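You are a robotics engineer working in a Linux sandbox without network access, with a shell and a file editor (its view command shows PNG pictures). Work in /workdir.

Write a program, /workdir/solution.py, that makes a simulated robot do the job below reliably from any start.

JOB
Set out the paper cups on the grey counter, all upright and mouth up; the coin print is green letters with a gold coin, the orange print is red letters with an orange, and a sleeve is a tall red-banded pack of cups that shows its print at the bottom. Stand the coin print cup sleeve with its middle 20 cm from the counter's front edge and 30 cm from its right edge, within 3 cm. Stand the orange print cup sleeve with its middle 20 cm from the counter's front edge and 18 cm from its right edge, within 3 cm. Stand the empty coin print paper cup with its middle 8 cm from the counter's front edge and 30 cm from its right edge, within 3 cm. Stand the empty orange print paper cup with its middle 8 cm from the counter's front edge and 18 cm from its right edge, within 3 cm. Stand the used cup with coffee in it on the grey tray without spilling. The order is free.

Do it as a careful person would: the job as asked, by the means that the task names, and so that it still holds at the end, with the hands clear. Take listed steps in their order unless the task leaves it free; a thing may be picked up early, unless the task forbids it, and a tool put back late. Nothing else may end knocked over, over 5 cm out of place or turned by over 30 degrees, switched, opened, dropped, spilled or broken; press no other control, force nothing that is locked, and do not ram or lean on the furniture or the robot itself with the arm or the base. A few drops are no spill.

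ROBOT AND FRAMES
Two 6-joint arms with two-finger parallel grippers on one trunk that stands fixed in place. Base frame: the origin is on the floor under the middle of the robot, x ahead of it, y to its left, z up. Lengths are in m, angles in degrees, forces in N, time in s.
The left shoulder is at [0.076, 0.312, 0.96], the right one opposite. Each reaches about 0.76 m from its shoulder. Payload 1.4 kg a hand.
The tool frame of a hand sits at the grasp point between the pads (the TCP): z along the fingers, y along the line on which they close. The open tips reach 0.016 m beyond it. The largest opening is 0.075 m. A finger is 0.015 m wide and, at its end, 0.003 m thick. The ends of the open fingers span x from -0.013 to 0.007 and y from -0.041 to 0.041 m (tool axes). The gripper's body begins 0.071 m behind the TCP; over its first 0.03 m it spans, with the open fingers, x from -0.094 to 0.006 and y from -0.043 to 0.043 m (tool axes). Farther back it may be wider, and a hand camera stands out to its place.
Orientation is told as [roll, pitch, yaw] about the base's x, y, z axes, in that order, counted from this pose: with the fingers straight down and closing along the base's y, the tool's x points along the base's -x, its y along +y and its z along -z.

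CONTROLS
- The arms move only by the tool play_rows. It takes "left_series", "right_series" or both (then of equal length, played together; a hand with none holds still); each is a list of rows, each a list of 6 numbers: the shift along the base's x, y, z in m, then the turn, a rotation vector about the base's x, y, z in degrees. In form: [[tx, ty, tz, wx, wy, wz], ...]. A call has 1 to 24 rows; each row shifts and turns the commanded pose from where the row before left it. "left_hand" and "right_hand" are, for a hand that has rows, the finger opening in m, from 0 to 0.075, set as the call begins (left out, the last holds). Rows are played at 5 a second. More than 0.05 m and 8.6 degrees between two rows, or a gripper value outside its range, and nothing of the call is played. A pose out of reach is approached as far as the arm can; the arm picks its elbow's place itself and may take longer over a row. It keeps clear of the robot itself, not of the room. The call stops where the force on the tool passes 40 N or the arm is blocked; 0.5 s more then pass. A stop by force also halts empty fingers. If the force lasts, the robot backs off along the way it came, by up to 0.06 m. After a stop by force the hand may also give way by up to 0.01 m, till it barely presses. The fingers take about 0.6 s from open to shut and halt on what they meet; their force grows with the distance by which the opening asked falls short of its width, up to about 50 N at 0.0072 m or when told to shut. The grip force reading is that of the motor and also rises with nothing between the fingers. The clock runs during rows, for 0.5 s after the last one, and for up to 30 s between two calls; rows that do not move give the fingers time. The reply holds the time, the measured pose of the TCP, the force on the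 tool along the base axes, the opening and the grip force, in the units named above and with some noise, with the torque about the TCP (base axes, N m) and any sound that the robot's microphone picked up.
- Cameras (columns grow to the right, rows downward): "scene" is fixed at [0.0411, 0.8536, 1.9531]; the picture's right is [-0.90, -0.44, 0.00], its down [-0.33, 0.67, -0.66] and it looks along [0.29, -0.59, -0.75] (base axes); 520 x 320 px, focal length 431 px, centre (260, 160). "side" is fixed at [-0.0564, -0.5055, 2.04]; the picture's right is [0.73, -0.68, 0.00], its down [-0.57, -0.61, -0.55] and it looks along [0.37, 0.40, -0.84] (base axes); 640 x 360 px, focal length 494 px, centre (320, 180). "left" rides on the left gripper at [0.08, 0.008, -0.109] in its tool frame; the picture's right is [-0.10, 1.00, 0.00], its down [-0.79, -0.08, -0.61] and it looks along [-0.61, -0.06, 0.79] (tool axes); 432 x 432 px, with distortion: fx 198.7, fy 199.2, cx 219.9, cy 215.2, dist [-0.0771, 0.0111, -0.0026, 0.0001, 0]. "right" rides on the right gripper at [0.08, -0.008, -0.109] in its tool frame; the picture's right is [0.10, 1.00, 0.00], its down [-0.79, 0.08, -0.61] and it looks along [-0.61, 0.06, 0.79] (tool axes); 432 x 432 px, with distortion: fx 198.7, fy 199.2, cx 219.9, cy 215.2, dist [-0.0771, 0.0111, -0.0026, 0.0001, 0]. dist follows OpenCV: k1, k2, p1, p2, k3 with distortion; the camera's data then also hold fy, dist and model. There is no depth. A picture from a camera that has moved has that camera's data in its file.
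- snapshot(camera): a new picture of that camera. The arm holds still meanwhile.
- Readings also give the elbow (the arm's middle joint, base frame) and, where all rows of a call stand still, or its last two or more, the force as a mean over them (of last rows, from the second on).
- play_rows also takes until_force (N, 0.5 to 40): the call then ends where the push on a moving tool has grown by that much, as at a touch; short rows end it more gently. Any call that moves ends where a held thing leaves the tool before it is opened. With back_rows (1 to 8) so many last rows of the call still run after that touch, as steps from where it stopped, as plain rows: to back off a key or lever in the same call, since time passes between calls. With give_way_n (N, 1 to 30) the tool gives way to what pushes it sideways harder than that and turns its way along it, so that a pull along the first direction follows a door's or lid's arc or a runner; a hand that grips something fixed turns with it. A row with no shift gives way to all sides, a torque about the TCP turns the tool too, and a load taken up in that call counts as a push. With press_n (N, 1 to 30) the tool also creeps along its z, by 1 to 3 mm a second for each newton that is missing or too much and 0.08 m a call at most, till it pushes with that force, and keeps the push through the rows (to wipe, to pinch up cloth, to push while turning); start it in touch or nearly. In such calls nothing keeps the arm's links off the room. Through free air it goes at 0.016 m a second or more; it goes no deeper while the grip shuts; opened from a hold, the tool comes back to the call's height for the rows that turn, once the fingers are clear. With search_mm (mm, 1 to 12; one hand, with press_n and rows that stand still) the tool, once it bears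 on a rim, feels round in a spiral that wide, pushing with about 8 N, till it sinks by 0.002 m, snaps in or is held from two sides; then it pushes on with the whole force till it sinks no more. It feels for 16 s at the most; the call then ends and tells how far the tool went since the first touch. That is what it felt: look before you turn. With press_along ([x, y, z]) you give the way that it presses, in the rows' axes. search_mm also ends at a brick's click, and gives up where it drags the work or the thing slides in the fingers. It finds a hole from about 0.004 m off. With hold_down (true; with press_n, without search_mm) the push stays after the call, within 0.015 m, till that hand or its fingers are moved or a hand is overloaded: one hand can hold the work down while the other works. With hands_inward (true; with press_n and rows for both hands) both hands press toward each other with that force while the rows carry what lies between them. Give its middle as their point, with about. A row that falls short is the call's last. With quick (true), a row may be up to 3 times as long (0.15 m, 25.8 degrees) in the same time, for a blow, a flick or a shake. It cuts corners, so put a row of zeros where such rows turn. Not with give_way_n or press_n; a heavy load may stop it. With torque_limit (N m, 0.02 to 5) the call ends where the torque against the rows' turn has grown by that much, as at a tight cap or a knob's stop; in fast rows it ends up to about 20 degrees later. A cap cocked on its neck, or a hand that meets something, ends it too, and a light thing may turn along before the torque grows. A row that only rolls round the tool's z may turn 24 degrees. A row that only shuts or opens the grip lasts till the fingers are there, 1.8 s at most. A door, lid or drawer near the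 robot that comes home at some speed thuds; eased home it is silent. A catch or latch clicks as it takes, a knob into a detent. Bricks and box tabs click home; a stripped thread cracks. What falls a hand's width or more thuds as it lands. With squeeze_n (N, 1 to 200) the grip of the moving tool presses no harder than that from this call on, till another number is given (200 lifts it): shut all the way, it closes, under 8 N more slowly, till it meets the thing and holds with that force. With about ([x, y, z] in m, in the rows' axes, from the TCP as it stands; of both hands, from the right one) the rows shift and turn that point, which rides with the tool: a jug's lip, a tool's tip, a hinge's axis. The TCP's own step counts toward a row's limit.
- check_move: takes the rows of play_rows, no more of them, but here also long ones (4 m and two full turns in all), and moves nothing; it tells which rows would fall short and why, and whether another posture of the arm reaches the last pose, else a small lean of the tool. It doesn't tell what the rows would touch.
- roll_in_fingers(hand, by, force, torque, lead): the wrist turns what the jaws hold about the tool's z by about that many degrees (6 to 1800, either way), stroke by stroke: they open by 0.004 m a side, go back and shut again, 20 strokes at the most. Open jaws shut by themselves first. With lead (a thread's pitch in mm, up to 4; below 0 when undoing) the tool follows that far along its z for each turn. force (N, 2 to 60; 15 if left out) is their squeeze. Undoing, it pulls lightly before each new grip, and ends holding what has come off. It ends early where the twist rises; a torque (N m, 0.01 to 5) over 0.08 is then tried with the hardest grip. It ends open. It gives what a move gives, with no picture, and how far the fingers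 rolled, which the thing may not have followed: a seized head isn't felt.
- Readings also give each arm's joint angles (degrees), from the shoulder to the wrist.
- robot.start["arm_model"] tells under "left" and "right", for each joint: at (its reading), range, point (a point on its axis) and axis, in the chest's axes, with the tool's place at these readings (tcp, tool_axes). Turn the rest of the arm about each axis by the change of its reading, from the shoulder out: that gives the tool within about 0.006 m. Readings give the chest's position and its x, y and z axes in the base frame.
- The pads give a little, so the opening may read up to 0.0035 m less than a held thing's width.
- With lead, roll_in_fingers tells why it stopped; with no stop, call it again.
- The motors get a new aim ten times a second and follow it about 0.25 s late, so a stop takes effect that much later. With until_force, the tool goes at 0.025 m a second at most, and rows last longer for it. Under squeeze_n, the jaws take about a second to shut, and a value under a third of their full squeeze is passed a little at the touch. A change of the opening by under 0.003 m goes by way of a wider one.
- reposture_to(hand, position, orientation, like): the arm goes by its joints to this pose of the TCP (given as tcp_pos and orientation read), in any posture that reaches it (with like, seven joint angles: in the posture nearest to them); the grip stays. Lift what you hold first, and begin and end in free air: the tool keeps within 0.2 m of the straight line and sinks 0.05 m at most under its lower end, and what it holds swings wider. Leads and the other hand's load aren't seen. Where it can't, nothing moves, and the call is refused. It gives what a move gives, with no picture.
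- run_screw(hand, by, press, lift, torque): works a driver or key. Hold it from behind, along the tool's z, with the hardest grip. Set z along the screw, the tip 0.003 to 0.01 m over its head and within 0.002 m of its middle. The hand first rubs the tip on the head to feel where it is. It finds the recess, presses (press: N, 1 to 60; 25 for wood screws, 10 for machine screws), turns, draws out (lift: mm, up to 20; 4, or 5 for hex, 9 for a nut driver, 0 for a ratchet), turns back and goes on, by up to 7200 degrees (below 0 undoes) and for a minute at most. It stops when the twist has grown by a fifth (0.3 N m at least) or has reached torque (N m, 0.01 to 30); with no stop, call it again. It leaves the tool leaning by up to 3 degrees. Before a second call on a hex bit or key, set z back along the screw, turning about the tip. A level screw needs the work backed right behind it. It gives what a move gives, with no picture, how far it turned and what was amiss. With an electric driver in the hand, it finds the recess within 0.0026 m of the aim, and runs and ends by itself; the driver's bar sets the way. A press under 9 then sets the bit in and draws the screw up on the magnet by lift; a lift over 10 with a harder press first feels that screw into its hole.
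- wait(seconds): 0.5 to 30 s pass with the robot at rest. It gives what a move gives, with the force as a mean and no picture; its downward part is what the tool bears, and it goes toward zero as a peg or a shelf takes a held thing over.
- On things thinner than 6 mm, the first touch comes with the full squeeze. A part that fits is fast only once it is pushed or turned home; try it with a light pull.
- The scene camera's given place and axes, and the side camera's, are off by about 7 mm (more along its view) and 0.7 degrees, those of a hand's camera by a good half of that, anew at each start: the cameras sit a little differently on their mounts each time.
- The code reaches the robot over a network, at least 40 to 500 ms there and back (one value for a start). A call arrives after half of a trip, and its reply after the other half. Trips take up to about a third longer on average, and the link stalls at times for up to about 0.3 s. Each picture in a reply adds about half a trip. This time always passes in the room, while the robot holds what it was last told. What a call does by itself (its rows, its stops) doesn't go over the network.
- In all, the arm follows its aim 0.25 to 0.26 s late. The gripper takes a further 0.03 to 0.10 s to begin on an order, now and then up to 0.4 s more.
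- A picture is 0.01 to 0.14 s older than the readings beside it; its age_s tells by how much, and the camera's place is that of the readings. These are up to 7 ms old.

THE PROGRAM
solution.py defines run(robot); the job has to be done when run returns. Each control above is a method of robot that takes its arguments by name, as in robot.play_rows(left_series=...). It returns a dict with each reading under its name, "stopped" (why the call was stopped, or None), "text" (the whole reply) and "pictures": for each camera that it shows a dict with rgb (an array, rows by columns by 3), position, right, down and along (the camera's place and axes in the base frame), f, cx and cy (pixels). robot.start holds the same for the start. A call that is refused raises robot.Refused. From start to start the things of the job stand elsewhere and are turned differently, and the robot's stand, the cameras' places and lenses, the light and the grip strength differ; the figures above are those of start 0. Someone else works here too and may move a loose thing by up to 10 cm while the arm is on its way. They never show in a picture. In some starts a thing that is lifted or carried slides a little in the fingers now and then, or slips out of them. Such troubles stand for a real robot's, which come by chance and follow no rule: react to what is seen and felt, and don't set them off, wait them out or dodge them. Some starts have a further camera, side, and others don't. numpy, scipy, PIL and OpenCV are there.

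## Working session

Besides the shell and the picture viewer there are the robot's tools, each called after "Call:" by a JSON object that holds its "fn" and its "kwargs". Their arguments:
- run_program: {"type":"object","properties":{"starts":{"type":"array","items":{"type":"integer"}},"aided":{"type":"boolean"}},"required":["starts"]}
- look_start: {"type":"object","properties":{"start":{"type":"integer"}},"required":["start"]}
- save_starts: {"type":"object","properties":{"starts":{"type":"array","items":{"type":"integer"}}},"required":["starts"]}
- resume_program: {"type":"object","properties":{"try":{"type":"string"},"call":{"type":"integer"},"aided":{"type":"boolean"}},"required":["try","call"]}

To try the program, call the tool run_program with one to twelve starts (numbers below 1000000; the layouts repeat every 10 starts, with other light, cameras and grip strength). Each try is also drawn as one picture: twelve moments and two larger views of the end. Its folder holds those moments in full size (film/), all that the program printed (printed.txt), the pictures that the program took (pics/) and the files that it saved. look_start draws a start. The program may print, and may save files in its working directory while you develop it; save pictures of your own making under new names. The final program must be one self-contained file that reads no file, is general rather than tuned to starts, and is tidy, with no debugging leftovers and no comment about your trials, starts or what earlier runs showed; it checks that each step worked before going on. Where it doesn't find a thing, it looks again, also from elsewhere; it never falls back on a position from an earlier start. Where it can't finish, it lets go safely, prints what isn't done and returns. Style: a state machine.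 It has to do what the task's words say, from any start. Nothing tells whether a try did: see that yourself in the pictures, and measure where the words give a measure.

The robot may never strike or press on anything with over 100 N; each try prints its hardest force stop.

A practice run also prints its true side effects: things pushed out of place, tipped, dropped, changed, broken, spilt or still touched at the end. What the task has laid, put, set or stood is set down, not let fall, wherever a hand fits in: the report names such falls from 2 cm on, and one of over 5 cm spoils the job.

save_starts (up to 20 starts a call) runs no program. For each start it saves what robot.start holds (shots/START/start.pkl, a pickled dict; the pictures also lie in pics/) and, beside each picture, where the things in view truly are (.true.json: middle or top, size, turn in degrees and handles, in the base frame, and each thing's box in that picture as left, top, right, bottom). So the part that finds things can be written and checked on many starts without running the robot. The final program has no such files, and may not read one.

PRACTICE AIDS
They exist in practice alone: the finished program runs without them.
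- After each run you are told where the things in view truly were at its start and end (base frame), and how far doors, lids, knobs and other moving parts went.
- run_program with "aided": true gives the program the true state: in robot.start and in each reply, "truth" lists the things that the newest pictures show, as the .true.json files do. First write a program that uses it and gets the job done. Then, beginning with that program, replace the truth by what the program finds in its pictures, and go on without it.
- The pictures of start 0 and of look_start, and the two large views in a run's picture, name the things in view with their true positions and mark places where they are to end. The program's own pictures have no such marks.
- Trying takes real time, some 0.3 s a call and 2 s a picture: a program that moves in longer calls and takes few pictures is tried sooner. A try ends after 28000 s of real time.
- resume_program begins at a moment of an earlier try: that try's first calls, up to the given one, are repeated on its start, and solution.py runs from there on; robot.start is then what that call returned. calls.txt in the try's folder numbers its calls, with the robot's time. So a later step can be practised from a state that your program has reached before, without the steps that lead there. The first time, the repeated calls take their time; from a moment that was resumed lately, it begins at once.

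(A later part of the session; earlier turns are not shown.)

```bash
cd /workdir; cat dev/p6_job.py
```

```text
# ---------------------------------------------------------------- the job

LOOKOUTS = np.radians([   # two rounds of the right arm's joint angles, the first counted from the way to the things
    [[0, -12, 80, 78, 0, 0], [-25, 2, 62, 76, 20, -20]],
    [[15, 2, 62, 76, -15, 15], [-40, -12, 80, 70, 25, -20]]])
MIRROR = {"right": np.ones(6), "left": np.array([-1, 1, 1, 1, -1, -1])}
SLEEVE_SQUEEZE, CUP_SQUEEZE = 20, 3    # a single paper cup is soft
IN_PLACE, DISTURBED, SLID, SAGGED = 0.017, 0.012, 0.015, 0.01
MOST_TRANSFERS, MOST_SURVEYS, MOST_STOPS = 18, 4, 4


class State(Enum):
    START, SURVEY, PLAN, REACH, APPROACH, GRASP, LIFT, CARRY, RECOVER, SET_DOWN, RELEASE, WITHDRAW, RETREAT, END = range(14)


AFTER_A_STOP = {   # the next state after a move is cut short, and the one once that has happened too often
    State.START: (State.START, State.END),
    State.SURVEY: (State.START, State.END),
    State.PLAN: (State.PLAN, State.END),
    State.REACH: (State.RETREAT, State.RETREAT),
    State.APPROACH: (State.WITHDRAW, State.WITHDRAW),
    State.GRASP: (State.RECOVER, State.RELEASE),
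    State.LIFT: (State.RECOVER, State.RECOVER),
    State.CARRY: (State.RECOVER, State.RECOVER),
    State.RECOVER: (State.RECOVER, State.SET_DOWN),
    State.SET_DOWN: (State.SET_DOWN, State.RELEASE),
    State.RELEASE: (State.RELEASE, State.WITHDRAW),
    State.WITHDRAW: (State.WITHDRAW, State.RETREAT),
    State.RETREAT: (State.RETREAT, State.END),
}


class Job:
    """The state machine: each state is a method that does one step, checks it and names the next state."""

    def __init__(self, robot):
        self.robot = robot
        self.world = Scene(robot.start)
        self.arms = Arms(robot, self.world)
        self.planner = self.move = None
        self.route = None                  # what is left of the move's path
        self.load = self.first_load = None   # the held thing's foot in the tool frame, now and as it was taken
        self.free_lead = None              # the arm's lead before it took the load
        self.tried = []
        self.surveys = self.stops = 0
        self.undone = "nothing has been set out"

    def run(self):
        state = State.START
        while state is not State.END:
            try:
                state = getattr(self, state.name.lower())()
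            except (Stopped, self.robot.Refused) as trouble:
                print(f"{state.name} was cut short: {trouble}")
                self.stops += 1
                state = AFTER_A_STOP[state][self.stops > MOST_STOPS]
        print(f"Not done: {self.undone}." if self.undone else "All five things stand in their places.")

    # --- looking

    def picture(self, camera):
        picture = self.robot.snapshot(camera=camera)["pictures"][camera]
        return self.world.view(camera, picture, self.arms.readings(), {side: self.arms.width(side) for side in SIDES})

    def look(self, *sides):
        """Looks from these hands and the scene camera; returns the views and the farthest that a thing has been moved."""
        if self.load is not None:
            self.world.hold(self.move.thing, self.load_foot())
        views = [self.picture(camera) for camera in (*sides, "scene")]
        shift = self.world.track(views)
        for side, view in zip(sides, views):
            self.arms.stray[side] = view.stray
        return views, shift

    def look_round(self, side, lookouts):
        """Pictures from one hand at those of these lookouts that are clear of the things."""
        views, planner = [], Planner(self.world)
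        middle = np.mean([self.world.xy(thing) for thing in self.world.things] or [(0.55, 0.0)], 0) - self.world.shoulder[side][:2]
        for joints in lookouts * MIRROR[side]:
            joints[0] = np.clip(joints[0] + np.arctan2(middle[1], middle[0]), -0.7, 0.7)
            if planner.path_gap(side, np.array([self.arms.joints(side), joints, PARK[side]])) > 0.04:
                self.arms.follow(side, joints, FAST)
                views.append(self.picture(side))
        self.arms.follow(side, PARK[side], FAST)
        return views

    def in_place(self, thing):
        xy = self.world.xy(thing)
        if thing.role == COFFEE:
            return self.world.tray_room(xy) > ON_TRAY
        return np.linalg.norm(self.world.from_edges(xy) - GOALS[thing.role]) < IN_PLACE

    # --- the hand and its load

    def miss(self, back, rise=0.0):
        """The hand's pose at this distance before the thing, and how far it is off: ahead, sideways and up."""
        move = self.move
        tcp, axes = move.grip.tool(np.append(self.world.xy(move.thing), move.path[0, 2]), move.thing.floor, back, rise)
        return tcp, axes, (self.arms.pose(move.side)[0] - tcp) @ about(2, move.path[0, 2])

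    def gripping(self):
        return SHUT + 0.006 < self.arms.width(self.move.side) < OPEN - 0.001

    def load_foot(self):
        tcp, axes = self.arms.pose(self.move.side)
        return tcp + axes @ self.load

    def load_pose(self):
        """The held thing's x and y, and the hand's heading."""
        across = self.arms.pose(self.move.side)[1][:, 1]
        return np.append(self.load_foot()[:2], np.arctan2(-across[0], across[1]))

    def sagging(self):
        return self.load_foot()[2] < COUNTER_Z + self.move.lift - SAGGED

    def check_load(self):
        """Notes where the held thing sits in the hand; returns whether it has kept its seat and nothing else has moved."""
        side, thing = self.move.side, self.move.thing
        (view, _), shift = self.look(side)
        self.world.hold(thing, self.load_foot())
        foot, clearness = self.world.find_held(view, thing, self.arms.width(side))
        if clearness > 0.5:
            self.load = view.tool[1].T @ (foot - view.tool[0])
        return clearness > 0.5 and self.gripping() and np.linalg.norm(self.load - self.first_load) < SLID and shift < DISTURBED

    def carrying(self, poses, height):
        """TCP and tool axes that have the held thing's foot at these x, y and headings, at this height."""
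        axes = pointing(poses[..., 2], np.radians(self.move.grip.dip))
        return at_height(poses[..., :2], height) - axes @ self.load, axes

    def carry_through(self, poses):
        side = self.move.side
        self.arms.follow(side, self.arms.joints_for(side, *self.carrying(poses, COUNTER_Z + self.move.lift)), STEADY)

    # --- states

    def start(self):
        """Raises both hands and parks them, open, in front of the shoulders."""
        for side in SIDES:
            self.arms.set_fingers(side, OPEN)
            tcp, axes = self.arms.pose(side)
            raised = [self.arms.joints_for(side, tcp + (-0.03, 0, 0.1), axes)] * int(tcp[2] < 1.0)
            self.arms.follow(side, np.array(raised + [PARK[side]]), FAST)
        return State.SURVEY

    def survey(self):
        """Finds everything from the fixed cameras and the hands, going to further lookouts while something is unclear."""
        self.surveys += 1
        views = [self.picture(camera) for camera in ("scene", *SIDES)]
        for _ in range(2):
            self.world.discover(views[:1])
            for view in views:
                view.read_colours(self.world.counter_colour(view))
        for lookouts in LOOKOUTS:
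            for side in SIDES:
                views += self.look_round(side, lookouts)
            unclear = self.world.survey(views)
            if not unclear:
                self.world.belief.accept()
                return State.PLAN
            views += [self.picture(camera) for camera in self.world.fixed[1:]]
        self.undone = f"I could not make out {unclear}"
        return State.SURVEY if self.surveys < MOST_SURVEYS else State.END

    def plan(self):
        """Measures where everything stands and picks the next transfer."""
        for thing in self.world.things:
            self.world.belief.loosen(thing, (0.002, 0.002, 0))
        views, shift = self.look(*SIDES)
        self.world.find_tray(views)
        if np.isinf(shift):
            self.undone = "a thing has gone from its place"
            return State.SURVEY if self.surveys < MOST_SURVEYS else State.END
        todo = [thing for thing in self.world.things if not self.in_place(thing)]
        self.undone = ", ".join(f"the {thing.role} is not in its place" for thing in todo)
        if not todo or len(self.tried) >= MOST_TRANSFERS:
            return State.END
        self.planner, self.stops = Planner(self.world, self.tried), 0
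        self.move = self.planner.next_transfer(todo)
        return State.REACH if self.move else State.END

    def reach(self):
        """Brings the hand in front of the thing, watching on the way that nothing has been moved."""
        side = self.move.side
        self.tried.append(self.move)
        over = self.planner.way(self.move)
        for share in (0.6, 1.0):
            self.arms.follow(side, PARK[side] + share * (over - PARK[side]), FAST)
            if self.look(side)[1] > DISTURBED:
                return State.RETREAT
        self.arms.line(side, *self.miss(STAND_OFF, HOVER)[:2], STEADY, within=0.008)
        return State.APPROACH

    def approach(self):
        """Steers the open fingers round the thing by the hand's pictures."""
        side, thing = self.move.side, self.move.thing
        for backs in ((0.04,), (0.025, 0.012, 0.0), (0.0,), (0.0,), ()):
            self.world.belief.loosen(thing, (0.004, 0.004, 0))
            (view, _), shift = self.look(side)
            if shift > DISTURBED or view.support.get(thing, (0, 0))[1] < 0.5:
                break
            if np.all(np.abs(self.miss(0.0)[2]) < (0.005, 0.004, 0.005)):
                return State.GRASP
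            for back in backs:
                self.arms.line(side, *self.miss(back)[:2], CREEP)
        return State.WITHDRAW

    def grasp(self):
        """Shuts the fingers and checks by the opening that they have the thing."""
        side, thing = self.move.side, self.move.thing
        tcp, axes = self.arms.pose(side)
        self.load = self.first_load = axes.T @ (self.world.foot(thing) - tcp) * (1, 0, 1)
        self.route, self.free_lead = self.move.path, self.arms.lead[side]
        self.arms.set_fingers(side, SHUT, squeeze_n=SLEEVE_SQUEEZE if thing.sleeve else CUP_SQUEEZE)
        return State.LIFT if self.gripping() else State.RELEASE

    def lift(self):
        """Raises the thing just clear of the counter, or of the tray's rim, and checks that it came along."""
        pose = np.append(self.load_foot()[:2], self.route[0, 2])
        self.arms.line(self.move.side, *self.carrying(pose, COUNTER_Z + self.move.lift), SLOW, within=0.005)
        return State.CARRY if self.check_load() and not self.sagging() else State.RECOVER

    def carry(self):
        """Carries the thing one short leg along its route and checks how it is held."""
        leg = np.array_split(self.route[1:], max(1, round(len(self.route) / 4)))[0]
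        self.carry_through(leg)
        self.route = self.route[len(leg):]
        if not self.check_load():
            return State.RECOVER
        if len(self.route) == 1:
            return State.SET_DOWN
        return State.LIFT if self.sagging() else State.CARRY

    def recover(self):
        """After trouble with a load: opens fingers that have lost it, or takes it to the nearest place to stand it."""
        self.route = self.load_pose()[None]
        self.arms.rest()
        if not self.gripping():
            return State.RELEASE
        self.check_load()
        route = Planner(self.world).way_down(self.move, self.load_pose())
        if len(route) > 1:
            self.carry_through(route)
        self.route = route[-1:]
        return State.SET_DOWN

    def set_down(self):
        """Lowers the thing at the end of its route until it stands."""
        side, floor = self.move.side, self.world.floor_at(self.route[-1, :2])
        self.arms.line(side, *self.carrying(self.route[-1], floor + HOVER), SLOW, within=0.006)
        pose = self.load_pose()
        for _ in range(3):
            self.arms.line(side, *self.carrying(pose, floor - 0.003), CREEP)
            if self.load_foot()[2] < floor + 0.001:
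                break
        return State.RELEASE

    def release(self):
        """Opens the fingers and checks that they have opened."""
        side, thing = self.move.side, self.move.thing
        if self.load is not None:
            self.world.put(thing, self.load_foot()[:2], 0.008)
            thing.held, self.load, self.arms.lead[side] = False, None, self.free_lead
        self.arms.set_fingers(side, OPEN)
        if self.arms.width(side) < OPEN - 0.002:
            raise Stopped("the fingers did not open")
        return State.WITHDRAW

    def withdraw(self):
        """Draws the open fingers straight back from the thing."""
        side = self.move.side
        tcp, axes = self.arms.pose(side)
        ahead = unit(np.cross(axes[:, 1], UP))
        way = STAND_OFF - np.clip((self.world.foot(self.move.thing) - tcp) @ ahead + self.move.grip.lead, 0, STAND_OFF)
        for share, pace in ((0.2, CREEP), (0.45, CREEP), (1.0, SLOW)):
            self.arms.line(side, tcp + share * (HOVER * UP - way * ahead), axes, pace)
        self.look(side)
        return State.RETREAT

    def retreat(self):
        """Parks the hand by the roomiest way."""
        side = self.move.side
        self.arms.follow(side, Planner(self.world).way_out(side, self.arms.joints(side)), FAST)
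        return State.PLAN


def run(robot):
    Job(robot).run()
```

```bash
cd /workdir; cat dev/p4_plan.py; cat dev/p1_kin.py
```

```text
# ---------------------------------------------------------------- planning

GOALS = {"coin sleeve": (0.20, 0.30), "orange sleeve": (0.20, 0.18), "coin cup": (0.08, 0.30), "orange cup": (0.08, 0.18)}
PARK = {"left": np.radians([5, -45, 105, 70, 0, 0]), "right": np.radians([-5, -45, 105, 70, 0, 0])}
HEADINGS = np.radians(np.arange(-90, 90.1, 7.5))
CELL, STAND_OFF, HOVER, RISES = 0.015, 0.06, 0.012, (0.09, 0.2)
LIFT, LIFT_OVER_RIM = 0.018, 0.038
MARGINS = (0.03, 0.023, 0.018, 0.014, 0.011, 0.008, 0.005)
SHOULDER_ROOM = 0.09   # the hand's camera keeps this far from its own shoulder
ON_TRAY = 0.055        # this far inside the tray's edge a cup stands clear of the rim
TRAY = "tray"


@dataclass(frozen=True)
class Grip:
    """A hold from the side: the fingers' dip, the TCP's height over the foot and its lead past the thing's axis."""
    dip: float
    height: float
    lead: float
    cost: float

    def tool(self, poses, floor, back=0.0, rise=0.0):
        """TCP and tool axes for a thing at x, y with the hand at a heading."""
        tcp = at_height(poses[..., :2], floor + self.height + rise) + (self.lead - back) * level_direction(poses[..., 2])
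        return tcp, pointing(poses[..., 2], np.radians(self.dip))


SLEEVE_GRIPS = (Grip(20, 0.062, -0.006, 0.0), Grip(13, 0.082, -0.011, 25.0))
CUP_GRIPS = (Grip(45, 0.04, -0.008, 0.0), Grip(32, 0.045, -0.002, 2.0), Grip(60, 0.045, -0.014, 3.0), Grip(21, 0.06, -0.005, 8.0))


@dataclass
class Transfer:
    """One thing taken by one arm along a path of x, y and heading."""
    thing: Thing
    side: str
    grip: Grip
    path: np.ndarray
    lift: float
    cost: float


def rounded(xy):
    return tuple(np.round(xy, 4).tolist())


def distance_out(across, above):
    """Distance from a solid, given the distances from its side and from its top."""
    return np.hypot(np.maximum(across, 0), np.maximum(above, 0)) + np.minimum(np.maximum(across, above), 0)


class Planner:
    """Finds an order of transfers, and ways for the hand, that keep clear of everything as it now stands."""

    def __init__(self, world, tried=()):
        self.world, self.tried = world, tried
        for name in ("carry_space", "carry_gap", "sweep", "sweep_gap"):
            setattr(self, name, lru_cache(None)(getattr(self, name)))
        self.places = {thing: rounded(world.xy(thing)) for thing in world.things}
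        if "counter" in world.belief.index and world.things:
            corner, far = world.on_counter((0, 0)), max(x for x, _ in self.places.values())
            self.origin = corner + 0.02
            axes = [np.arange(self.origin[0], far + 2 * CELL, CELL), self.origin[1] + np.arange(0, 0.75, CELL), HEADINGS]
            self.cells = np.stack(np.meshgrid(*axes, indexing="ij"), -1)

    # --- clearance

    def obstacles(self, places, but=None):
        """The tray and, as (x, y, top), the things at these places."""
        tops = [(*xy, round(self.world.floor_at(xy) + self.world.height(thing), 3))
                for thing, xy in places.items() if thing is not but]
        return tops + [TRAY] * (self.world.tray is not None)

    def gap(self, balls, obstacle):
        """Least distance of each set of balls from an obstacle."""
        centres, radii = balls
        if obstacle == TRAY:
            room = self.world.tray_room(centres[..., :2])
            across, top = np.maximum(-room, room - 0.03), COUNTER_Z + TRAY_RIM
        else:
            across, top = np.hypot(centres[..., 0] - obstacle[0], centres[..., 1] - obstacle[1]) - BAND_RADIUS, obstacle[2]
        return (distance_out(across, centres[..., 2] - top) - radii).min(-1)

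    def leeway(self, side, joints):
        """How far these readings are from a stretched arm and from the robot's own body; -1 where out of bounds."""
        shoulder, inward = self.world.shoulder[side], 1 if side == "right" else -1
        points, (tcp, axes) = arm_points(shoulder, joints), forward(shoulder, joints)
        slack = UPPER_ARM + FOREARM - np.linalg.norm(points[..., 2, :] - points[..., 0, :], axis=-1)
        room = np.linalg.norm(tcp + axes @ HAND_BALLS[-1, :3] - shoulder, axis=-1) - SHOULDER_ROOM
        wrist = points[..., 3, :]
        free = (joint_room(joints) > 0) & (np.hypot(wrist[..., 0], wrist[..., 1]) > 0.22)
        for point in (wrist, tcp):   # the other arm is parked there
            free &= (point[..., 0] > 0.36) | (inward * point[..., 1] < 0.16)
        return np.where(free, np.minimum(slack, room), -1.0)

    def path_gap(self, side, path):
        """Least clearance along straight pieces between these joint readings."""
        joints = np.linspace(path[:-1], path[1:], 12)
        balls = self.world.balls(side, joints)
        return min([self.leeway(side, joints).min()] + [self.gap(balls, obstacle).min() for obstacle in self.obstacles(self.places)])

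    def sweep(self, side, grip, xy):
        """Per heading and rise: the way in from the parking pose as joint readings, its balls and its leeway."""
        poses, floor = np.column_stack([np.tile(xy, (len(HEADINGS), 1)), HEADINGS]), self.world.floor_at(xy)
        stages = [[(STAND_OFF + 0.015, rise), (STAND_OFF, HOVER), (0, 0)] for rise in RISES]
        tools = [[grip.tool(poses, floor, *stage) for stage in way] for way in stages]
        tcp, axes = (np.moveaxis([[tool[k] for tool in way] for way in tools], 2, 0) for k in (0, 1))
        joints = self.world.joints_for(side, tcp, axes)
        fine = np.concatenate([np.linspace(PARK[side], joints[:, :, 0], 10), np.linspace(joints[:, :, 0], joints[:, :, 1], 6),
                               np.linspace(joints[:, :, 1], joints[:, :, 2], 5)])
        return joints, self.world.balls(side, fine), self.leeway(side, fine).min(0)

    def sweep_gap(self, side, grip, xy, obstacle):
        return self.gap(self.sweep(side, grip, xy)[1], obstacle).min(0)

    def access(self, side, grip, xy, obstacles):
        """Per heading and rise: the clearance on the way in to a thing at xy, or out again."""
        return np.min([self.sweep(side, grip, xy)[2]] + [self.sweep_gap(side, grip, xy, obstacle) for obstacle in obstacles], 0)

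    def carry_space(self, side, grip, lift):
        """Per cell, with a lifted thing: the arm's leeway, its balls where it has any, and the strain on its joints."""
        joints = self.world.joints_for(side, *grip.tool(self.cells, COUNTER_Z, rise=lift - 0.008))
        leeway = self.leeway(side, joints).astype(np.float32)
        centres, radii = self.world.balls(side, joints[leeway > 0])
        return leeway, (centres[:, 8:].astype(np.float32), radii[8:].astype(np.float32)), ramp(joint_room(joints), 0.35, 0)

    def load_gap(self, xy, lift, obstacle):
        """Distance of a lifted thing at these places from an obstacle."""
        if obstacle != TRAY:
            return np.linalg.norm(xy - obstacle[:2], axis=1) - 2 * BAND_RADIUS
        return -self.world.tray_room(xy) - FOOT_RADIUS - 0.003 + (lift >= LIFT_OVER_RIM)

    def carry_gap(self, side, grip, lift, obstacle):
        leeway, balls, _ = self.carry_space(side, grip, lift)
        reach, gaps = leeway > 0, leeway.copy()
        gaps[reach] = np.min([leeway[reach], self.gap(balls, obstacle), self.load_gap(self.cells[reach][:, :2], lift, obstacle)], 0)
        return gaps

    def around(self, xy):
        """Index of the four columns of cells round a place."""
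        i, j = np.clip((np.subtract(xy, self.origin) // CELL).astype(int), 0, np.array(self.cells.shape[:2]) - 2)
        return np.s_[i:i + 2, j:j + 2]

    # --- single transfers

    def options(self, places, thing, target, margin):
        """The arms and grips that can do a transfer, with their clearances at its ends and in between."""
        obstacles, ends = self.obstacles(places, thing), (places[thing], target)
        lift = LIFT_OVER_RIM if max(map(self.world.floor_at, ends)) > COUNTER_Z else LIFT
        for grip, side in itertools.product(SLEEVE_GRIPS if thing.sleeve else CUP_GRIPS, SIDES):
            access = [self.access(side, grip, xy, obstacles).max(1) for xy in ends]
            if min(gaps.max() for gaps in access) >= margin:
                carry = np.min([self.carry_gap(side, grip, lift, obstacle) for obstacle in obstacles], 0)
                labels = ndimage.label(carry >= margin)[0]
                regions = [labels[self.around(xy)][..., gaps >= margin] for xy, gaps in zip(ends, access)]
                if np.intersect1d(*regions).any():
                    yield side, grip, lift, access, carry

    def route(self, thing, target, margin, side, grip, lift, access, carry):
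        """The cheapest path through the free cells: short, roomy, easy on the joints and unlike those tried before."""
        def crowding(gaps):
            return np.where(gaps >= margin, 4 * ramp(gaps, 0.05, 0) ** 3, np.inf)

        toll = 0.01 + crowding(carry) + self.carry_space(side, grip, lift)[2] ** 2
        steps = np.linalg.norm(np.moveaxis(np.indices((3, 3, 3)) - 1, 0, -1), axis=-1) * 0.3
        first, last = (np.full(toll.shape, np.inf) for _ in range(2))
        for end, xy, gaps in zip((first, last), (self.places[thing], target), access):
            end[self.around(xy)] = 5 * (crowding(gaps) + toll[self.around(xy)])
        for old in self.tried:
            if (old.thing, old.side, old.grip) == (thing, side, grip):
                first += 8 * ramp(np.abs(HEADINGS - old.path[0, 2]), 0.4, 0)
        cost, before = last, None
        while not np.array_equal(cost, before):
            cost, before = np.minimum(cost, ndimage.grey_erosion(cost, structure=-steps, mode="nearest") + toll), cost
        trail = [np.unravel_index(np.argmin(cost + first), cost.shape)]
        total, padded = (cost + first).min(), np.pad(cost, 1, constant_values=np.inf)
        while cost[trail[-1]] < last[trail[-1]]:
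            near = padded[tuple(slice(k, k + 3) for k in trail[-1])] + steps
            near[1, 1, 1] = np.inf
            trail.append(tuple(np.add(trail[-1], np.unravel_index(np.argmin(near), near.shape)) - 1))
        path = np.array([self.cells[cell] for cell in trail + trail[-1:] * (len(trail) == 1)])
        path[0, :2], path[-1, :2] = self.places[thing], target
        for _ in range(2):
            path[1:-1] = (path[:-2] + 2 * path[1:-1] + path[2:]) / 4
        return Transfer(thing, side, grip, path, lift, total + grip.cost)

    def transfer(self, thing, target, margin):
        routes = [self.route(thing, target, margin, *option) for option in self.options(self.places, thing, target, margin)]
        return min(routes, key=lambda route: route.cost)

    def way(self, transfer):
        """Joint readings over the stand-off from a transfer's thing, through which the hand comes from its parking pose."""
        xy, heading = self.places[transfer.thing], np.argmin(np.abs(HEADINGS - transfer.path[0, 2]))
        gaps = self.access(transfer.side, transfer.grip, xy, self.obstacles(self.places, transfer.thing))[heading]
        return self.sweep(transfer.side, transfer.grip, xy)[0][heading, np.argmax(np.minimum(gaps, 0.04)), 0]

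    def way_out(self, side, joints):
        """The roomiest path of joint readings from here to the parking pose."""
        tcp, axes = self.world.true_pose(side, joints)
        ahead = unit(np.cross(axes[:, 1], UP))
        paths = [np.array([self.world.joints_for(side, tcp + rise * UP - back * ahead, axes), PARK[side]])
                 for rise in (RISES[0] - HOVER, RISES[1] - HOVER, 0.02) for back in (0.015, 0.06, 0.0)]
        return max(paths, key=lambda path: min(self.path_gap(side, np.vstack([0.8 * joints + 0.2 * path[0], path])), 0.03))

    def way_down(self, transfer, pose):
        """The part of a transfer's path from this pose to the nearest place where its thing can be stood and left."""
        side, path, obstacles = transfer.side, transfer.path, self.obstacles(self.places, transfer.thing)

        def gaps(back, rise):
            balls = self.world.balls(side, self.world.joints_for(side, *transfer.grip.tool(path, COUNTER_Z, back, rise)))
            return np.min([self.gap(balls, obstacle) for obstacle in obstacles], 0)

        steps, here = np.arange(len(path)), np.argmin(np.linalg.norm((path - pose) * (1, 1, 0.1), axis=1))
        passing = np.min([gaps(0, transfer.lift)] + [self.load_gap(path[:, :2], transfer.lift, each) for each in obstacles], 0)
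        regions = ndimage.label((passing > 0.002) | (steps == here))[0]
        leaving = np.min([passing] + [gaps(share * STAND_OFF, share * HOVER) for share in (0, 0.5, 1)], 0)
        room = self.world.tray_room(path[:, :2])
        on_rim = (room > -FOOT_RADIUS - 0.008) & (room < ON_TRAY)
        last = np.argmin(np.abs(steps - here) + 40 * ramp(leaving, 0.015, 0) + 100 * on_rim + 200 * (regions != regions[here]))
        return path[here:last + 1] if last >= here else path[last:here + 1][::-1]

    # --- the order of transfers

    def targets(self, thing):
        """Where a thing may end: its place on the counter, or a few places on the near part of the tray."""
        if thing.role != COFFEE:
            return [rounded(self.world.on_counter(GOALS[thing.role]))]
        spots = self.world.tray[:2] + grid((-0.09, 0.09), (-0.045, 0.0), 0.045) @ flat_turn(self.world.tray[2]).T
        spots = spots[spots[:, 0] < 0.66]
        return [rounded(xy) for xy in spots[np.argsort(np.abs(spots - (0.53, spots[:, 1].min())).sum(1))][:3]]

    def spare_places(self, places, thing):
        """Free places on the counter, out of the way of the goals, where a thing may wait."""
        spots = self.cells[2::4, 2::4, 0, :2].reshape(-1, 2)
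        taken = [self.world.on_counter(goal) for goal in GOALS.values()] + [xy for other, xy in places.items() if other is not thing]
        room = np.min([np.linalg.norm(spots - xy, axis=1) for xy in taken], 0)
        free = (room > 0.11) & (self.world.tray_room(spots) < -0.05) & (self.world.from_edges(spots)[:, 1] < 0.48)
        free &= np.linalg.norm(spots - places[thing], axis=1) > 0.05
        return [rounded(xy) for xy in spots[free][np.argsort(-room[free])[:8]]]

    def order(self, places, todo, margin, detours, tried):
        """A list of (thing, target) that finishes the job with this many stops at spare places, or None."""
        if not todo:
            return []
        state = (tuple(places.values()), detours)
        if state in tried:
            return None
        tried.add(state)
        moves = [(thing, target, 0) for thing in todo for target in self.targets(thing)]
        moves += [(thing, xy, 1) for thing in places if detours for xy in self.spare_places(places, thing)]
        for thing, target, detour in moves:
            if any(self.options(places, thing, target, margin)):
                left = [other for other in todo if other is not thing] + [thing] * detour
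                rest = self.order({**places, thing: target}, left, margin, detours - detour, tried)
                if rest is not None:
                    return [(thing, target)] + rest
        return None

    def next_transfer(self, todo):
        """The first transfer of the roomiest order; without one, any transfer that puts a thing in its place."""
        searches = [(margin, 0) for margin in MARGINS[:5]] + [(MARGINS[3], 1)] + [(margin, 0) for margin in MARGINS[5:]]
        searches += [(MARGINS[5], 1), (MARGINS[5], 2)]
        for wanted in [todo] + [[thing] for thing in todo]:
            for margin, detours in searches:
                order = self.order(self.places, wanted, margin, detours, set())
                if order:
                    return self.transfer(*order[0], margin)
        return None

# ---------------------------------------------------------------- arm geometry

UPPER_ARM, FOREARM, FOREARM_BEND, WRIST_LINK = 0.264, 0.2522, np.radians(13.76), 0.074
SHOULDER_OFFSET = 0.02
WRIST_TO_TCP = np.array([0.044, 0.0, 0.1663])
JOINT_LIMITS = np.radians([[-140, 140], [-85, 115], [26, 172], [-85, 85], [-85, 85], [-115, 115]])
LEVEL_TOOL = np.array([[0.0, 0.0, 1.0], [0.0, 1.0, 0.0], [-1.0, 0.0, 0.0]])
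DOWN_TOOL = np.diag([-1.0, 1.0, -1.0])
FINGER_BALLS = np.array([   # x, y, z and radius in the tool frame, with the fingers open
    [0.001, 0.039, 0.011, 0.006], [0.001, 0.041, -0.012, 0.007], [0.0, 0.046, -0.035, 0.008], [-0.002, 0.05, -0.057, 0.011],
    [-0.022, 0.041, -0.008, 0.006], [-0.048, 0.045, -0.035, 0.008], [-0.083, 0.05, -0.057, 0.012], [-0.044, 0.05, -0.057, 0.012],
    [-0.076, 0.026, -0.088, 0.02], [-0.012, 0.026, -0.088, 0.02]])
HAND_BALLS = np.vstack([FINGER_BALLS, FINGER_BALLS * (1, -1, 1, 1),
                        [[-0.044, 0, -0.115, 0.04], [0.03, 0, -0.12, 0.014], [0.056, 0, -0.12, 0.012], [0.082, 0, -0.122, 0.02]]])
LINK_SHARES = np.linspace(0, 1, 6)[:, None]


def about(axis, angle):
    """Rotation matrices about base axis 0, 1 or 2, for any array of angles."""
    i, j = (axis + 1) % 3, (axis + 2) % 3
    m = np.zeros(np.shape(angle) + (3, 3))
    m[..., axis, axis] = 1
    m[..., i, i] = m[..., j, j] = np.cos(angle)
    m[..., j, i] = np.sin(angle)
    m[..., i, j] = -m[..., j, i]
    return m


def pointing(heading, dip):
    """Tool axes with the fingers aimed at this heading, this far below level, closing sideways."""
    return about(2, heading) @ about(1, dip) @ LEVEL_TOOL


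def arm_points(shoulder, q):
    """Shoulder, elbow, forearm's end and wrist centre of an arm at joint angles q."""
    upper = q[..., 1]
    fore = upper + q[..., 2] - FOREARM_BEND
    link = upper + q[..., 2] + q[..., 3]
    angles = np.stack([np.full_like(upper, np.pi / 2), upper, fore, link], -1)
    lengths = np.array([SHOULDER_OFFSET, UPPER_ARM, FOREARM, WRIST_LINK])
    out, up = np.cumsum(lengths * np.sin(angles), -1), np.cumsum(lengths * np.cos(angles), -1)
    return shoulder + np.stack([out * np.cos(q[..., :1]), out * np.sin(q[..., :1]), up], -1)


def forward(shoulder, q):
    """TCP and tool axes at joint angles q."""
    dip = q[..., 1] + q[..., 2] + q[..., 3] - np.pi / 2
    axes = about(2, q[..., 0]) @ about(1, dip) @ about(2, q[..., 4]) @ LEVEL_TOOL @ about(2, q[..., 5])
    return arm_points(shoulder, q)[..., 3, :] + axes @ WRIST_TO_TCP, axes


def inverse(shoulder, tcp, axes):
    """Joint angles for a tool pose; a pose too far away gives a stretched arm."""
    wrist = tcp - axes @ WRIST_TO_TCP - shoulder
    swing = np.arctan2(wrist[..., 1], wrist[..., 0])
    local = about(2, -swing) @ axes
    dip = np.arctan2(-local[..., 2, 2], local[..., 0, 2])
    across = np.sin(dip)[..., None] * local[..., 0, :] + np.cos(dip)[..., None] * local[..., 2, :]
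    out = np.hypot(wrist[..., 0], wrist[..., 1]) - SHOULDER_OFFSET - WRIST_LINK * np.cos(dip)
    up = wrist[..., 2] + WRIST_LINK * np.sin(dip)
    bend = np.arccos(np.clip((out ** 2 + up ** 2 - UPPER_ARM ** 2 - FOREARM ** 2) / (2 * UPPER_ARM * FOREARM), -1, 1))
    lean = np.arctan2(out, up) - np.arctan2(FOREARM * np.sin(bend), UPPER_ARM + FOREARM * np.cos(bend))
    elbow = bend + FOREARM_BEND
    return np.stack([swing, lean, elbow, dip - lean - elbow + np.pi / 2, np.arcsin(np.clip(local[..., 1, 2], -1, 1)),
                     np.arctan2(across[..., 1], -across[..., 0])], -1)


def joint_room(q):
    """Angle left to the nearest joint limit; below zero where the pose is out of reach."""
    return np.minimum(q - JOINT_LIMITS[:, 0], JOINT_LIMITS[:, 1] - q).min(-1)


def robot_balls(shoulder, q):
    """Centres and radii of balls that stand for an arm and its hand; the upper arm's come first."""
    points, (tcp, axes) = arm_points(shoulder, q), forward(shoulder, q)
    links = [points[..., k, None, :] * (1 - LINK_SHARES) + points[..., k + 1, None, :] * LINK_SHARES for k in (0, 1)]
    hand = tcp[..., None, :] + np.einsum("...ij,nj->...ni", axes, HAND_BALLS[:, :3])
    return np.concatenate([*links, points[..., 3:, :], hand], -2), np.concatenate([[0.045] * 13, HAND_BALLS[:, 3]])


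def read_pose(reply, side):
    axes = Rotation.from_euler("xyz", reply[side + "_orientation"], degrees=True).as_matrix() @ DOWN_TOOL
    return np.array(reply[side + "_tcp_pos"], float), axes
```

```bash
cd /workdir; cat dev/p3_world.py
```

```text
# ---------------------------------------------------------------- the world as the pictures show it

SIDES = ("left", "right")
TRAY_HALF, TRAY_RIM, TRAY_FLOOR = np.array([0.215, 0.16]), 0.022, 0.004
EDGE_INSET = 0.004   # the counter's lit top ends this far inside its edges
WORK_AREA = ((0.24, 0.90), (-0.55, 0.62))
HAND_STRAY = np.array([0.0022] * 3 + [np.radians(0.4)] * 3)
FIXED_STRAY = np.array([0.0007] * 3 + [np.radians(0.03)] * 3)
COARSE, FINE = (4, 3, 2.5, 2, 1.5, 1.5, 1, 1), (2, 1.5, 1.5, 1, 1)


def grid(xs, ys, step):
    return np.stack(np.meshgrid(np.arange(xs[0], xs[1] + 1e-6, step), np.arange(ys[0], ys[1] + 1e-6, step)), -1).reshape(-1, 2)


def patch(middle, radius, step):
    return middle + grid((-radius, radius), (-radius, radius), step)


def at_height(xy, z):
    return np.concatenate([xy, np.broadcast_to(z, np.shape(xy)[:-1])[..., None]], -1)


def flat_turn(angle):
    return about(2, angle)[..., :2, :2]


def rectangle_room(xy, half):
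    over = np.abs(xy) - half
    return -np.linalg.norm(np.maximum(over, 0), axis=-1) - np.minimum(over.max(-1), 0)


class Belief:
    """Named groups of numbers with a joint covariance; a fit moves `value`, `accept` makes it the new prior."""

    def __init__(self):
        self.index = {}
        self.mean = self.value = np.zeros(0)
        self.cov = self.fitted = np.zeros((0, 0))

    def __getitem__(self, key):
        return self.value[self.index[key]]

    def reset(self, key, value, spread):
        if key not in self.index:
            self.index[key] = slice(len(self.mean), len(self.mean) + len(value))
            self.mean, self.value = np.append(self.mean, value), np.append(self.value, value)
            self.cov = np.pad(self.cov, (0, len(value)))
        own = self.index[key]
        self.mean[own] = self.value[own] = value
        self.cov[own], self.cov[:, own] = 0, 0
        self.cov[own, own] = spread if np.ndim(spread) == 2 else np.diag(np.square(spread))
        self.fitted = self.cov.copy()

    def loosen(self, key, spread):
        self.cov[self.index[key], self.index[key]] += np.diag(np.square(spread))

    def accept(self):
        self.mean, self.cov = self.value.copy(), self.fitted.copy()


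@dataclass
class Match:
    xy: np.ndarray
    quality: float
    sight: float


@dataclass(eq=False)
class Thing:
    """A cup or a sleeve; its place and height are kept in the belief."""
    sleeve: bool
    role: str = ""
    floor: float = COUNTER_Z
    held: bool = False
    inks: np.ndarray = field(default_factory=lambda: np.zeros(2))   # green and red print seen
    coffee: float = 0.0


class World:
    """Cups, sleeves, counter and tray, together with the errors of the arms' readings and of the cameras."""

    def __init__(self, start):
        self.belief = Belief()
        self.things = []
        self.tray = None
        self.colour = {}
        self.shoulder, self.given_mount, self.mount = {}, {}, {}
        self.mount_shifts = {side: [] for side in SIDES}
        self.random = np.random.default_rng(0)
        for side in SIDES:
            joints = start["arm_model"][side]["point"]
            self.shoulder[side] = np.add(start["chest position"], [joints[0][0], joints[0][1], joints[1][2]])
            tcp, axes = read_pose(start, side)
            view = View(side, start["pictures"][side])
            self.given_mount[side] = axes.T @ (view.eye - tcp), axes.T @ view.axes
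            self.belief.reset(side, np.zeros(9), self.arm_prior(side))
        self.fixed = sorted(name for name in start["pictures"] if name not in SIDES)
        for name in self.fixed:
            self.belief.reset(name, np.zeros(6), [0.007] * 3 + [np.radians(0.6)] * 3)

    # --- arms: offsets of the six joints and a shift of the shoulder

    def arm_prior(self, side):
        """Joint offsets of a few degrees that leave the TCP nearly right when the fingers point down."""
        self.belief.reset(side, np.zeros(9), np.ones(9))
        cov = np.diag(np.square([*np.radians([0.7, 1.0, 1.6, 4.5, 2.2, 2.2]), 0.025, 0.012, 0.012]))
        slope = self.arm_slope(side, np.radians([0, 25, 95, 60, 0, 0]))[:3]
        return cov - cov @ slope.T @ np.linalg.inv(slope @ cov @ slope.T + 0.007 ** 2 * np.eye(3)) @ slope @ cov

    def true_pose(self, side, joints):
        """Where the tool truly is at these joint readings."""
        errors = self.belief[side]
        return forward(self.shoulder[side] + errors[6:], joints + errors[:6])

    def balls(self, side, joints):
        errors = self.belief[side]
        return robot_balls(self.shoulder[side] + errors[6:], joints + errors[:6])

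    def joints_for(self, side, tcp, axes):
        """The joint readings at which the tool truly has this pose."""
        errors = self.belief[side]
        return inverse(self.shoulder[side] + errors[6:], tcp, axes) - errors[:6]

    def arm_slope(self, side, joints):
        """How the tool's shift and turn depend on the arm's errors."""
        tcp, axes = self.true_pose(side, joints + 1e-5 * np.eye(7, 6, -1))
        change = np.hstack([tcp[1:] - tcp[0], turn_of(axes[1:] @ axes[0].T)]).T / 1e-5
        return np.hstack([change, np.eye(6, 3)])

    # --- pictures

    def view(self, name, picture, joints, openings):
        """Prepares a picture; joints and openings hold the readings of both arms."""
        view = View(name, picture)
        if name in SIDES:
            offset, lens = self.given_mount[name]
            axes = view.axes @ lens.T
            tcp = view.eye - axes @ offset
            view.joints = inverse(self.shoulder[name], tcp, axes)
            if len(self.mount_shifts[name]) < 3:
                self.mount_shifts[name].append(calibrate_mount(view, (tcp, axes)))
                self.mount[name] = offset + np.median(self.mount_shifts[name], 0), lens
        self.place(view)
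        for side in SIDES:
            if side == name:
                view.block_own_hand(openings[side])
            else:
                view.block(*self.balls(side, joints[side]))
        view.read_colours(self.counter_colour(view))
        return view

    def counter_colour(self, view):
        """The colour that this picture gives to the lit counter round the known things."""
        places = grid(*WORK_AREA, 0.01)
        if self.standing():
            distance = np.min([np.linalg.norm(places - self.xy(thing), axis=1) for thing in self.standing()], 0)
            places = places[(distance > 0.06) & (distance < 0.16)]
        spots = at_height(places, COUNTER_Z)
        colours = read(view.rgb, view.project(spots))[self.in_sight(view, spots)]
        if len(colours) > 100 or view.name not in self.colour:
            colours = colours if len(colours) > 100 else view.rgb.reshape(-1, 3)[::37]
            light = colours.mean(1)
            self.colour[view.name] = np.median(colours[light >= np.percentile(light, 65)], 0)
        return self.colour[view.name]

    def place(self, view):
        """Puts a view at its believed pose; returns how that pose depends on the belief."""
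        if view.joints is None:
            errors = self.belief[view.name] + view.stray
            view.eye = view.pivot = view.given[0] + errors[:3]
            view.axes = turn(errors[3:]) @ view.given[1]
            return np.eye(6)
        tcp, axes = self.true_pose(view.name, view.joints)
        view.tool = tcp, axes = tcp + view.stray[:3], turn(view.stray[3:]) @ axes
        offset, lens = self.mount[view.name]
        view.eye, view.axes, view.pivot = tcp + axes @ offset, axes @ lens, tcp
        return self.arm_slope(view.name, view.joints)

    def xy(self, thing):
        return self.belief[thing][:2].copy()

    def foot(self, thing):
        return at_height(self.xy(thing), thing.floor)

    def height(self, thing):
        return self.belief[thing][2]

    def standing(self):
        return [thing for thing in self.things if not thing.held]

    def put(self, thing, xy, spread):
        """Forgets where a thing was and takes it to stand near xy."""
        known = thing in self.belief.index
        height = self.height(thing) if known else SLEEVE_HEIGHT if thing.sleeve else CUP_HEIGHT
        self.belief.reset(thing, [*xy, height], [spread, spread, (0.001 if known else 0.004) if thing.sleeve else 0.0002])
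        thing.floor = self.floor_at(xy)

    def in_sight(self, view, points, but=None):
        seen = view.shows(view.project(points))
        for other in self.things:
            if other is not but:
                seen &= ~crosses(view.eye, points, self.foot(other), self.height(other), BAND_RADIUS + 0.002)[1]
        return seen

    # --- counter and tray

    def on_counter(self, place):
        """Base x and y of a place given by its distances from the counter's front and right edges."""
        counter = self.belief["counter"]
        return counter[:2] + np.asarray(place) @ flat_turn(counter[2]).T

    def from_edges(self, xy):
        counter = self.belief["counter"]
        return (xy - counter[:2]) @ flat_turn(counter[2])

    def tray_room(self, xy):
        """Distance inward from the tray's outer edge; below zero outside it."""
        return rectangle_room((xy - self.tray[:2]) @ flat_turn(self.tray[2]), TRAY_HALF)

    def floor_at(self, xy):
        return COUNTER_Z + TRAY_FLOOR * (self.tray is not None and self.tray_room(xy) > 0)

    # --- fitting outlines to edges

    def outlines(self, view):
        """For each thing and the counter: its outline and how the points move with its numbers."""
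        for thing in self.standing():
            pieces = outline(view.eye, self.foot(thing), self.height(thing))
            motion = np.tile(np.eye(3), (len(pieces[0]), 1, 1))
            motion[:, 2, 2] = (pieces[0][:, 2] - thing.floor) / self.height(thing)
            yield thing, pieces, motion
        if "counter" in self.belief.index:
            spots = at_height(self.on_counter(EDGE_INSET + np.array([[0, 0.01], [0, 0.42], [0.01, 0], [0.42, 0]])), COUNTER_Z)
            pieces = join([stretch(*spots[:2], 40, (-1, 0, 0), BRIGHT_INSIDE), stretch(*spots[2:], 40, (0, -1, 0), BRIGHT_INSIDE)])
            motion = np.tile(np.eye(3), (80, 1, 1))
            motion[:, :, 2] = np.cross(UP, pieces[0] - at_height(self.belief["counter"][:2], COUNTER_Z))
            yield "counter", pieces, motion

    def fit(self, views, spreads=FINE):
        """Moves the belief until the outlines lie on the edges in these views."""
        belief, count = self.belief, len(self.belief.mean)
        prior = np.linalg.inv(belief.cov)
        for spread in spreads:
            info, drive = np.pad(prior, (0, 6 * len(views))), np.pad(prior @ (belief.mean - belief.value), (0, 6 * len(views)))
            for k, view in enumerate(views):
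                own = slice(count + 6 * k, count + 6 * k + 6)
                stiffness = (FIXED_STRAY if view.joints is None else HAND_STRAY) ** -2
                info[own, own] += np.diag(stiffness)
                drive[own] -= stiffness * view.stray
                pose_slope = self.place(view)
                view.support = {}
                for key, (points, tangents, outward, sort), motion in self.outlines(view):
                    seen = self.in_sight(view, points, key)
                    if seen.sum() < 8:
                        continue
                    points = points[seen]
                    uv, normal = view.normals(points, tangents[seen], outward[seen])
                    offset, trust = view.find_edges(uv, normal, sort[seen], spread)
                    view.support[key] = seen.mean(), trust.mean()
                    pull = view.pull(points, normal)
                    slope = np.zeros((len(points), len(drive)))
                    slope[:, own] = -np.hstack([pull, np.cross(points - view.pivot, pull)])
                    slope[:, belief.index[view.name]] = slope[:, own] @ pose_slope
                    slope[:, belief.index[key]] = np.einsum("ni,nij->nj", pull, motion[seen])
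                    weighed = slope.T * trust / (1.5 * spread) ** 2
                    info += weighed @ slope
                    drive += weighed @ offset
            cov = np.linalg.inv(info)
            step = cov @ drive
            belief.value, belief.fitted = belief.value + step[:count], cov[:count, :count]
            for view, change in zip(views, step[count:].reshape(-1, 6)):
                view.stray = view.stray + change
        for view in views:
            self.place(view)

    # --- searching by colour

    @staticmethod
    def probes(eye, feet, sleeve):
        """Points on and beside things at these places: (points, weight, whether they test the band's red)."""
        ahead = unit((feet - eye) * (1, 1, 0))[:, None]
        aside = np.cross(UP, ahead)

        def spots(offsets):
            offsets = np.array(list(offsets))
            return feet[:, None] + offsets[:, :1] * ahead + offsets[:, 1:2] * aside + offsets[:, 2:] * UP

        def hoops(heights, radius, angles):
            return spots((-radius(z) * np.cos(a), radius(z) * np.sin(a), z) for z in heights for a in np.radians(angles))

        def beside(heights, radius):
            return spots((0, s * radius(z), z) for z in heights for s in (-1, 1))

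        front = (-90, -40, 0, 40, 90)
        groups = [(hoops((0.006, 0.024, 0.042, 0.06), lambda z: 0.88 * wall_radius(z), front), 0.5 if sleeve else 0.7, False),
                  (beside((0.015, 0.04, 0.065), lambda z: 1.3 * wall_radius(z)), -0.15, False)]
        if sleeve:
            groups += [(hoops((0.128, 0.146, 0.164), lambda z: 0.88 * BAND_RADIUS, front), 0.5, True),
                       (beside((0.135, 0.155), lambda z: 1.3 * BAND_RADIUS), -0.15, True)]
        else:
            groups.append((hoops((0.074,), lambda z: 0.85 * RIM_RADIUS, range(0, 360, 45)), 0.3, False))
        return groups

    def cover(self, view, but=None):
        """Distance to the known things at each pixel; zero where their own paper or band explains the colour."""
        depth = np.full(view.blocked.shape, 9.0, np.float32)
        hoop = level_direction(np.linspace(0, 2 * np.pi, 16, endpoint=False))
        parts = []
        for thing in self.things:
            if thing is not but:
                foot, top = self.foot(thing), self.height(thing)
                parts.append((0.0, foot, (0, FOOT_RADIUS), (CUP_HEIGHT, RIM_RADIUS)))
                if thing.sleeve:
                    parts.append((np.hypot(*(foot - view.eye)[:2]), foot, (CUP_HEIGHT, BAND_RADIUS), (top, BAND_RADIUS)))
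                    parts.append((0.0, foot, *((share * top, BAND_RADIUS) for share in BAND_SPAN)))
        for distance, foot, *ends in sorted(parts, key=lambda part: -part[0]):
            uv = view.project(np.vstack([foot + z * UP + (radius + 0.002) * hoop for z, radius in ends]))
            if uv.min() > -999:
                cv2.fillConvexPoly(depth, cv2.convexHull(np.clip(uv, -2000, 2000).round().astype(np.int32)), float(distance))
        return depth

    def likeness(self, view, places, thing):
        """How much this view shows such a thing at each place (1 fully, below 0 not), and the share of it in sight."""
        feet, depth = at_height(places, thing.floor), self.cover(view, thing)
        distance = np.linalg.norm(places - view.eye[:2], axis=1)[:, None]
        score = share = 0
        for points, weight, band in self.probes(view.eye, feet, thing.sleeve):
            uv = view.project(points)
            free = view.shows(uv) & (read(depth, uv) > distance)
            value = read(view.band if band else view.cup, uv)
            score = score + weight * ((value if weight > 0 else np.maximum(value, 0)) * free).mean(1)
            share = share + max(weight, 0) * free.mean(1)
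        return score, share

    def sharpness(self, view, places, thing):
        """How well such a thing's outline lies on edges at each of these close places, and the share in sight."""
        middle = places.mean(0)
        height = self.height(thing) if thing in self.things else SLEEVE_HEIGHT if thing.sleeve else CUP_HEIGHT
        points, tangents, outward, sort = outline(view.eye, at_height(middle, self.floor_at(middle)), height)
        seen = self.in_sight(view, points, thing)
        if not seen.any():
            return np.zeros(len(places)), 0.0
        normal = view.normals(points[seen], tangents[seen], outward[seen])[1]
        uv = view.project(points[seen] + at_height(places - middle, 0.0)[:, None])
        return view.edge_strength(uv, normal, sort[seen])[1].mean(1), seen.mean()

    def match(self, views, thing, xy, radius=0.012):
        """The best place for the thing close to xy, how good it looks there, and in how many views' worth."""
        places = patch(xy, radius, 0.0015)
        total, quality, sight = np.zeros(len(places)), 0.0, 0.0
        for view in views:
            edges, share = self.sharpness(view, places, thing)
            if share > 0.2:
                score = 0.4 * self.likeness(view, places, thing)[0] + 2 * (edges - 0.3) * share
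                total, quality, sight = total + score, quality + score.max(), sight + share
        return Match(places[np.argmax(total)], quality / (sight + 0.15), sight)

    def search(self, views, thing, places):
        """The best match for the thing at any of these places."""
        for other in self.standing():
            if other is not thing:
                places = places[np.linalg.norm(places - self.xy(other), axis=1) > 0.062]
        score = sum(self.likeness(view, places, thing)[0] for view in views)
        matches = []
        for _ in range(6):
            best = places[np.argmax(score)]
            matches.append(self.match(views, thing, best))
            score[np.linalg.norm(places - best, axis=1) < 0.025] = -np.inf
        return max(matches, key=lambda match: match.quality)

    def align(self, view):
        """Coarse search, within the doubt about a view's pose, for the pose that puts the things on their colours."""
        groups = [group for thing in self.standing() for group in self.probes(view.eye, self.foot(thing)[None], thing.sleeve)]
        slope, own = self.place(view), self.belief.index[view.name]
        doubt = 1.5 * slope @ self.belief.fitted[own, own] @ slope.T + np.diag(2 * (HAND_STRAY if view.name in SIDES else FIXED_STRAY) ** 2)
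        cov, stiffness = doubt, np.linalg.inv(doubt)
        for blur, count in ((5, 1500), (4, 500), (3, 300), (2, 300), (1.5, 300)):
            maps = [cv2.GaussianBlur(np.maximum(image, 0), (0, 0), blur) for image in (view.cup, view.band)]
            tries = self.random.multivariate_normal(np.zeros(6), cov, count)
            total = view.stray + tries
            score = -0.01 * np.einsum("ni,ij,nj->n", total, stiffness, total)
            for points, weight, band in groups:
                moved = (points - view.pivot - tries[:, None, :3]) @ turn(tries[:, 3:]) + view.pivot
                uv = view.project(moved)
                score += weight * (1 + band) * ((read(maps[band], uv) - 0.3) * view.shows(uv)).mean(1)
            best = tries[np.argsort(-score)[:20]]
            view.stray = view.stray + best.mean(0)
            cov = 1.5 * np.cov(best.T) + 0.003 * doubt
            self.place(view)
```

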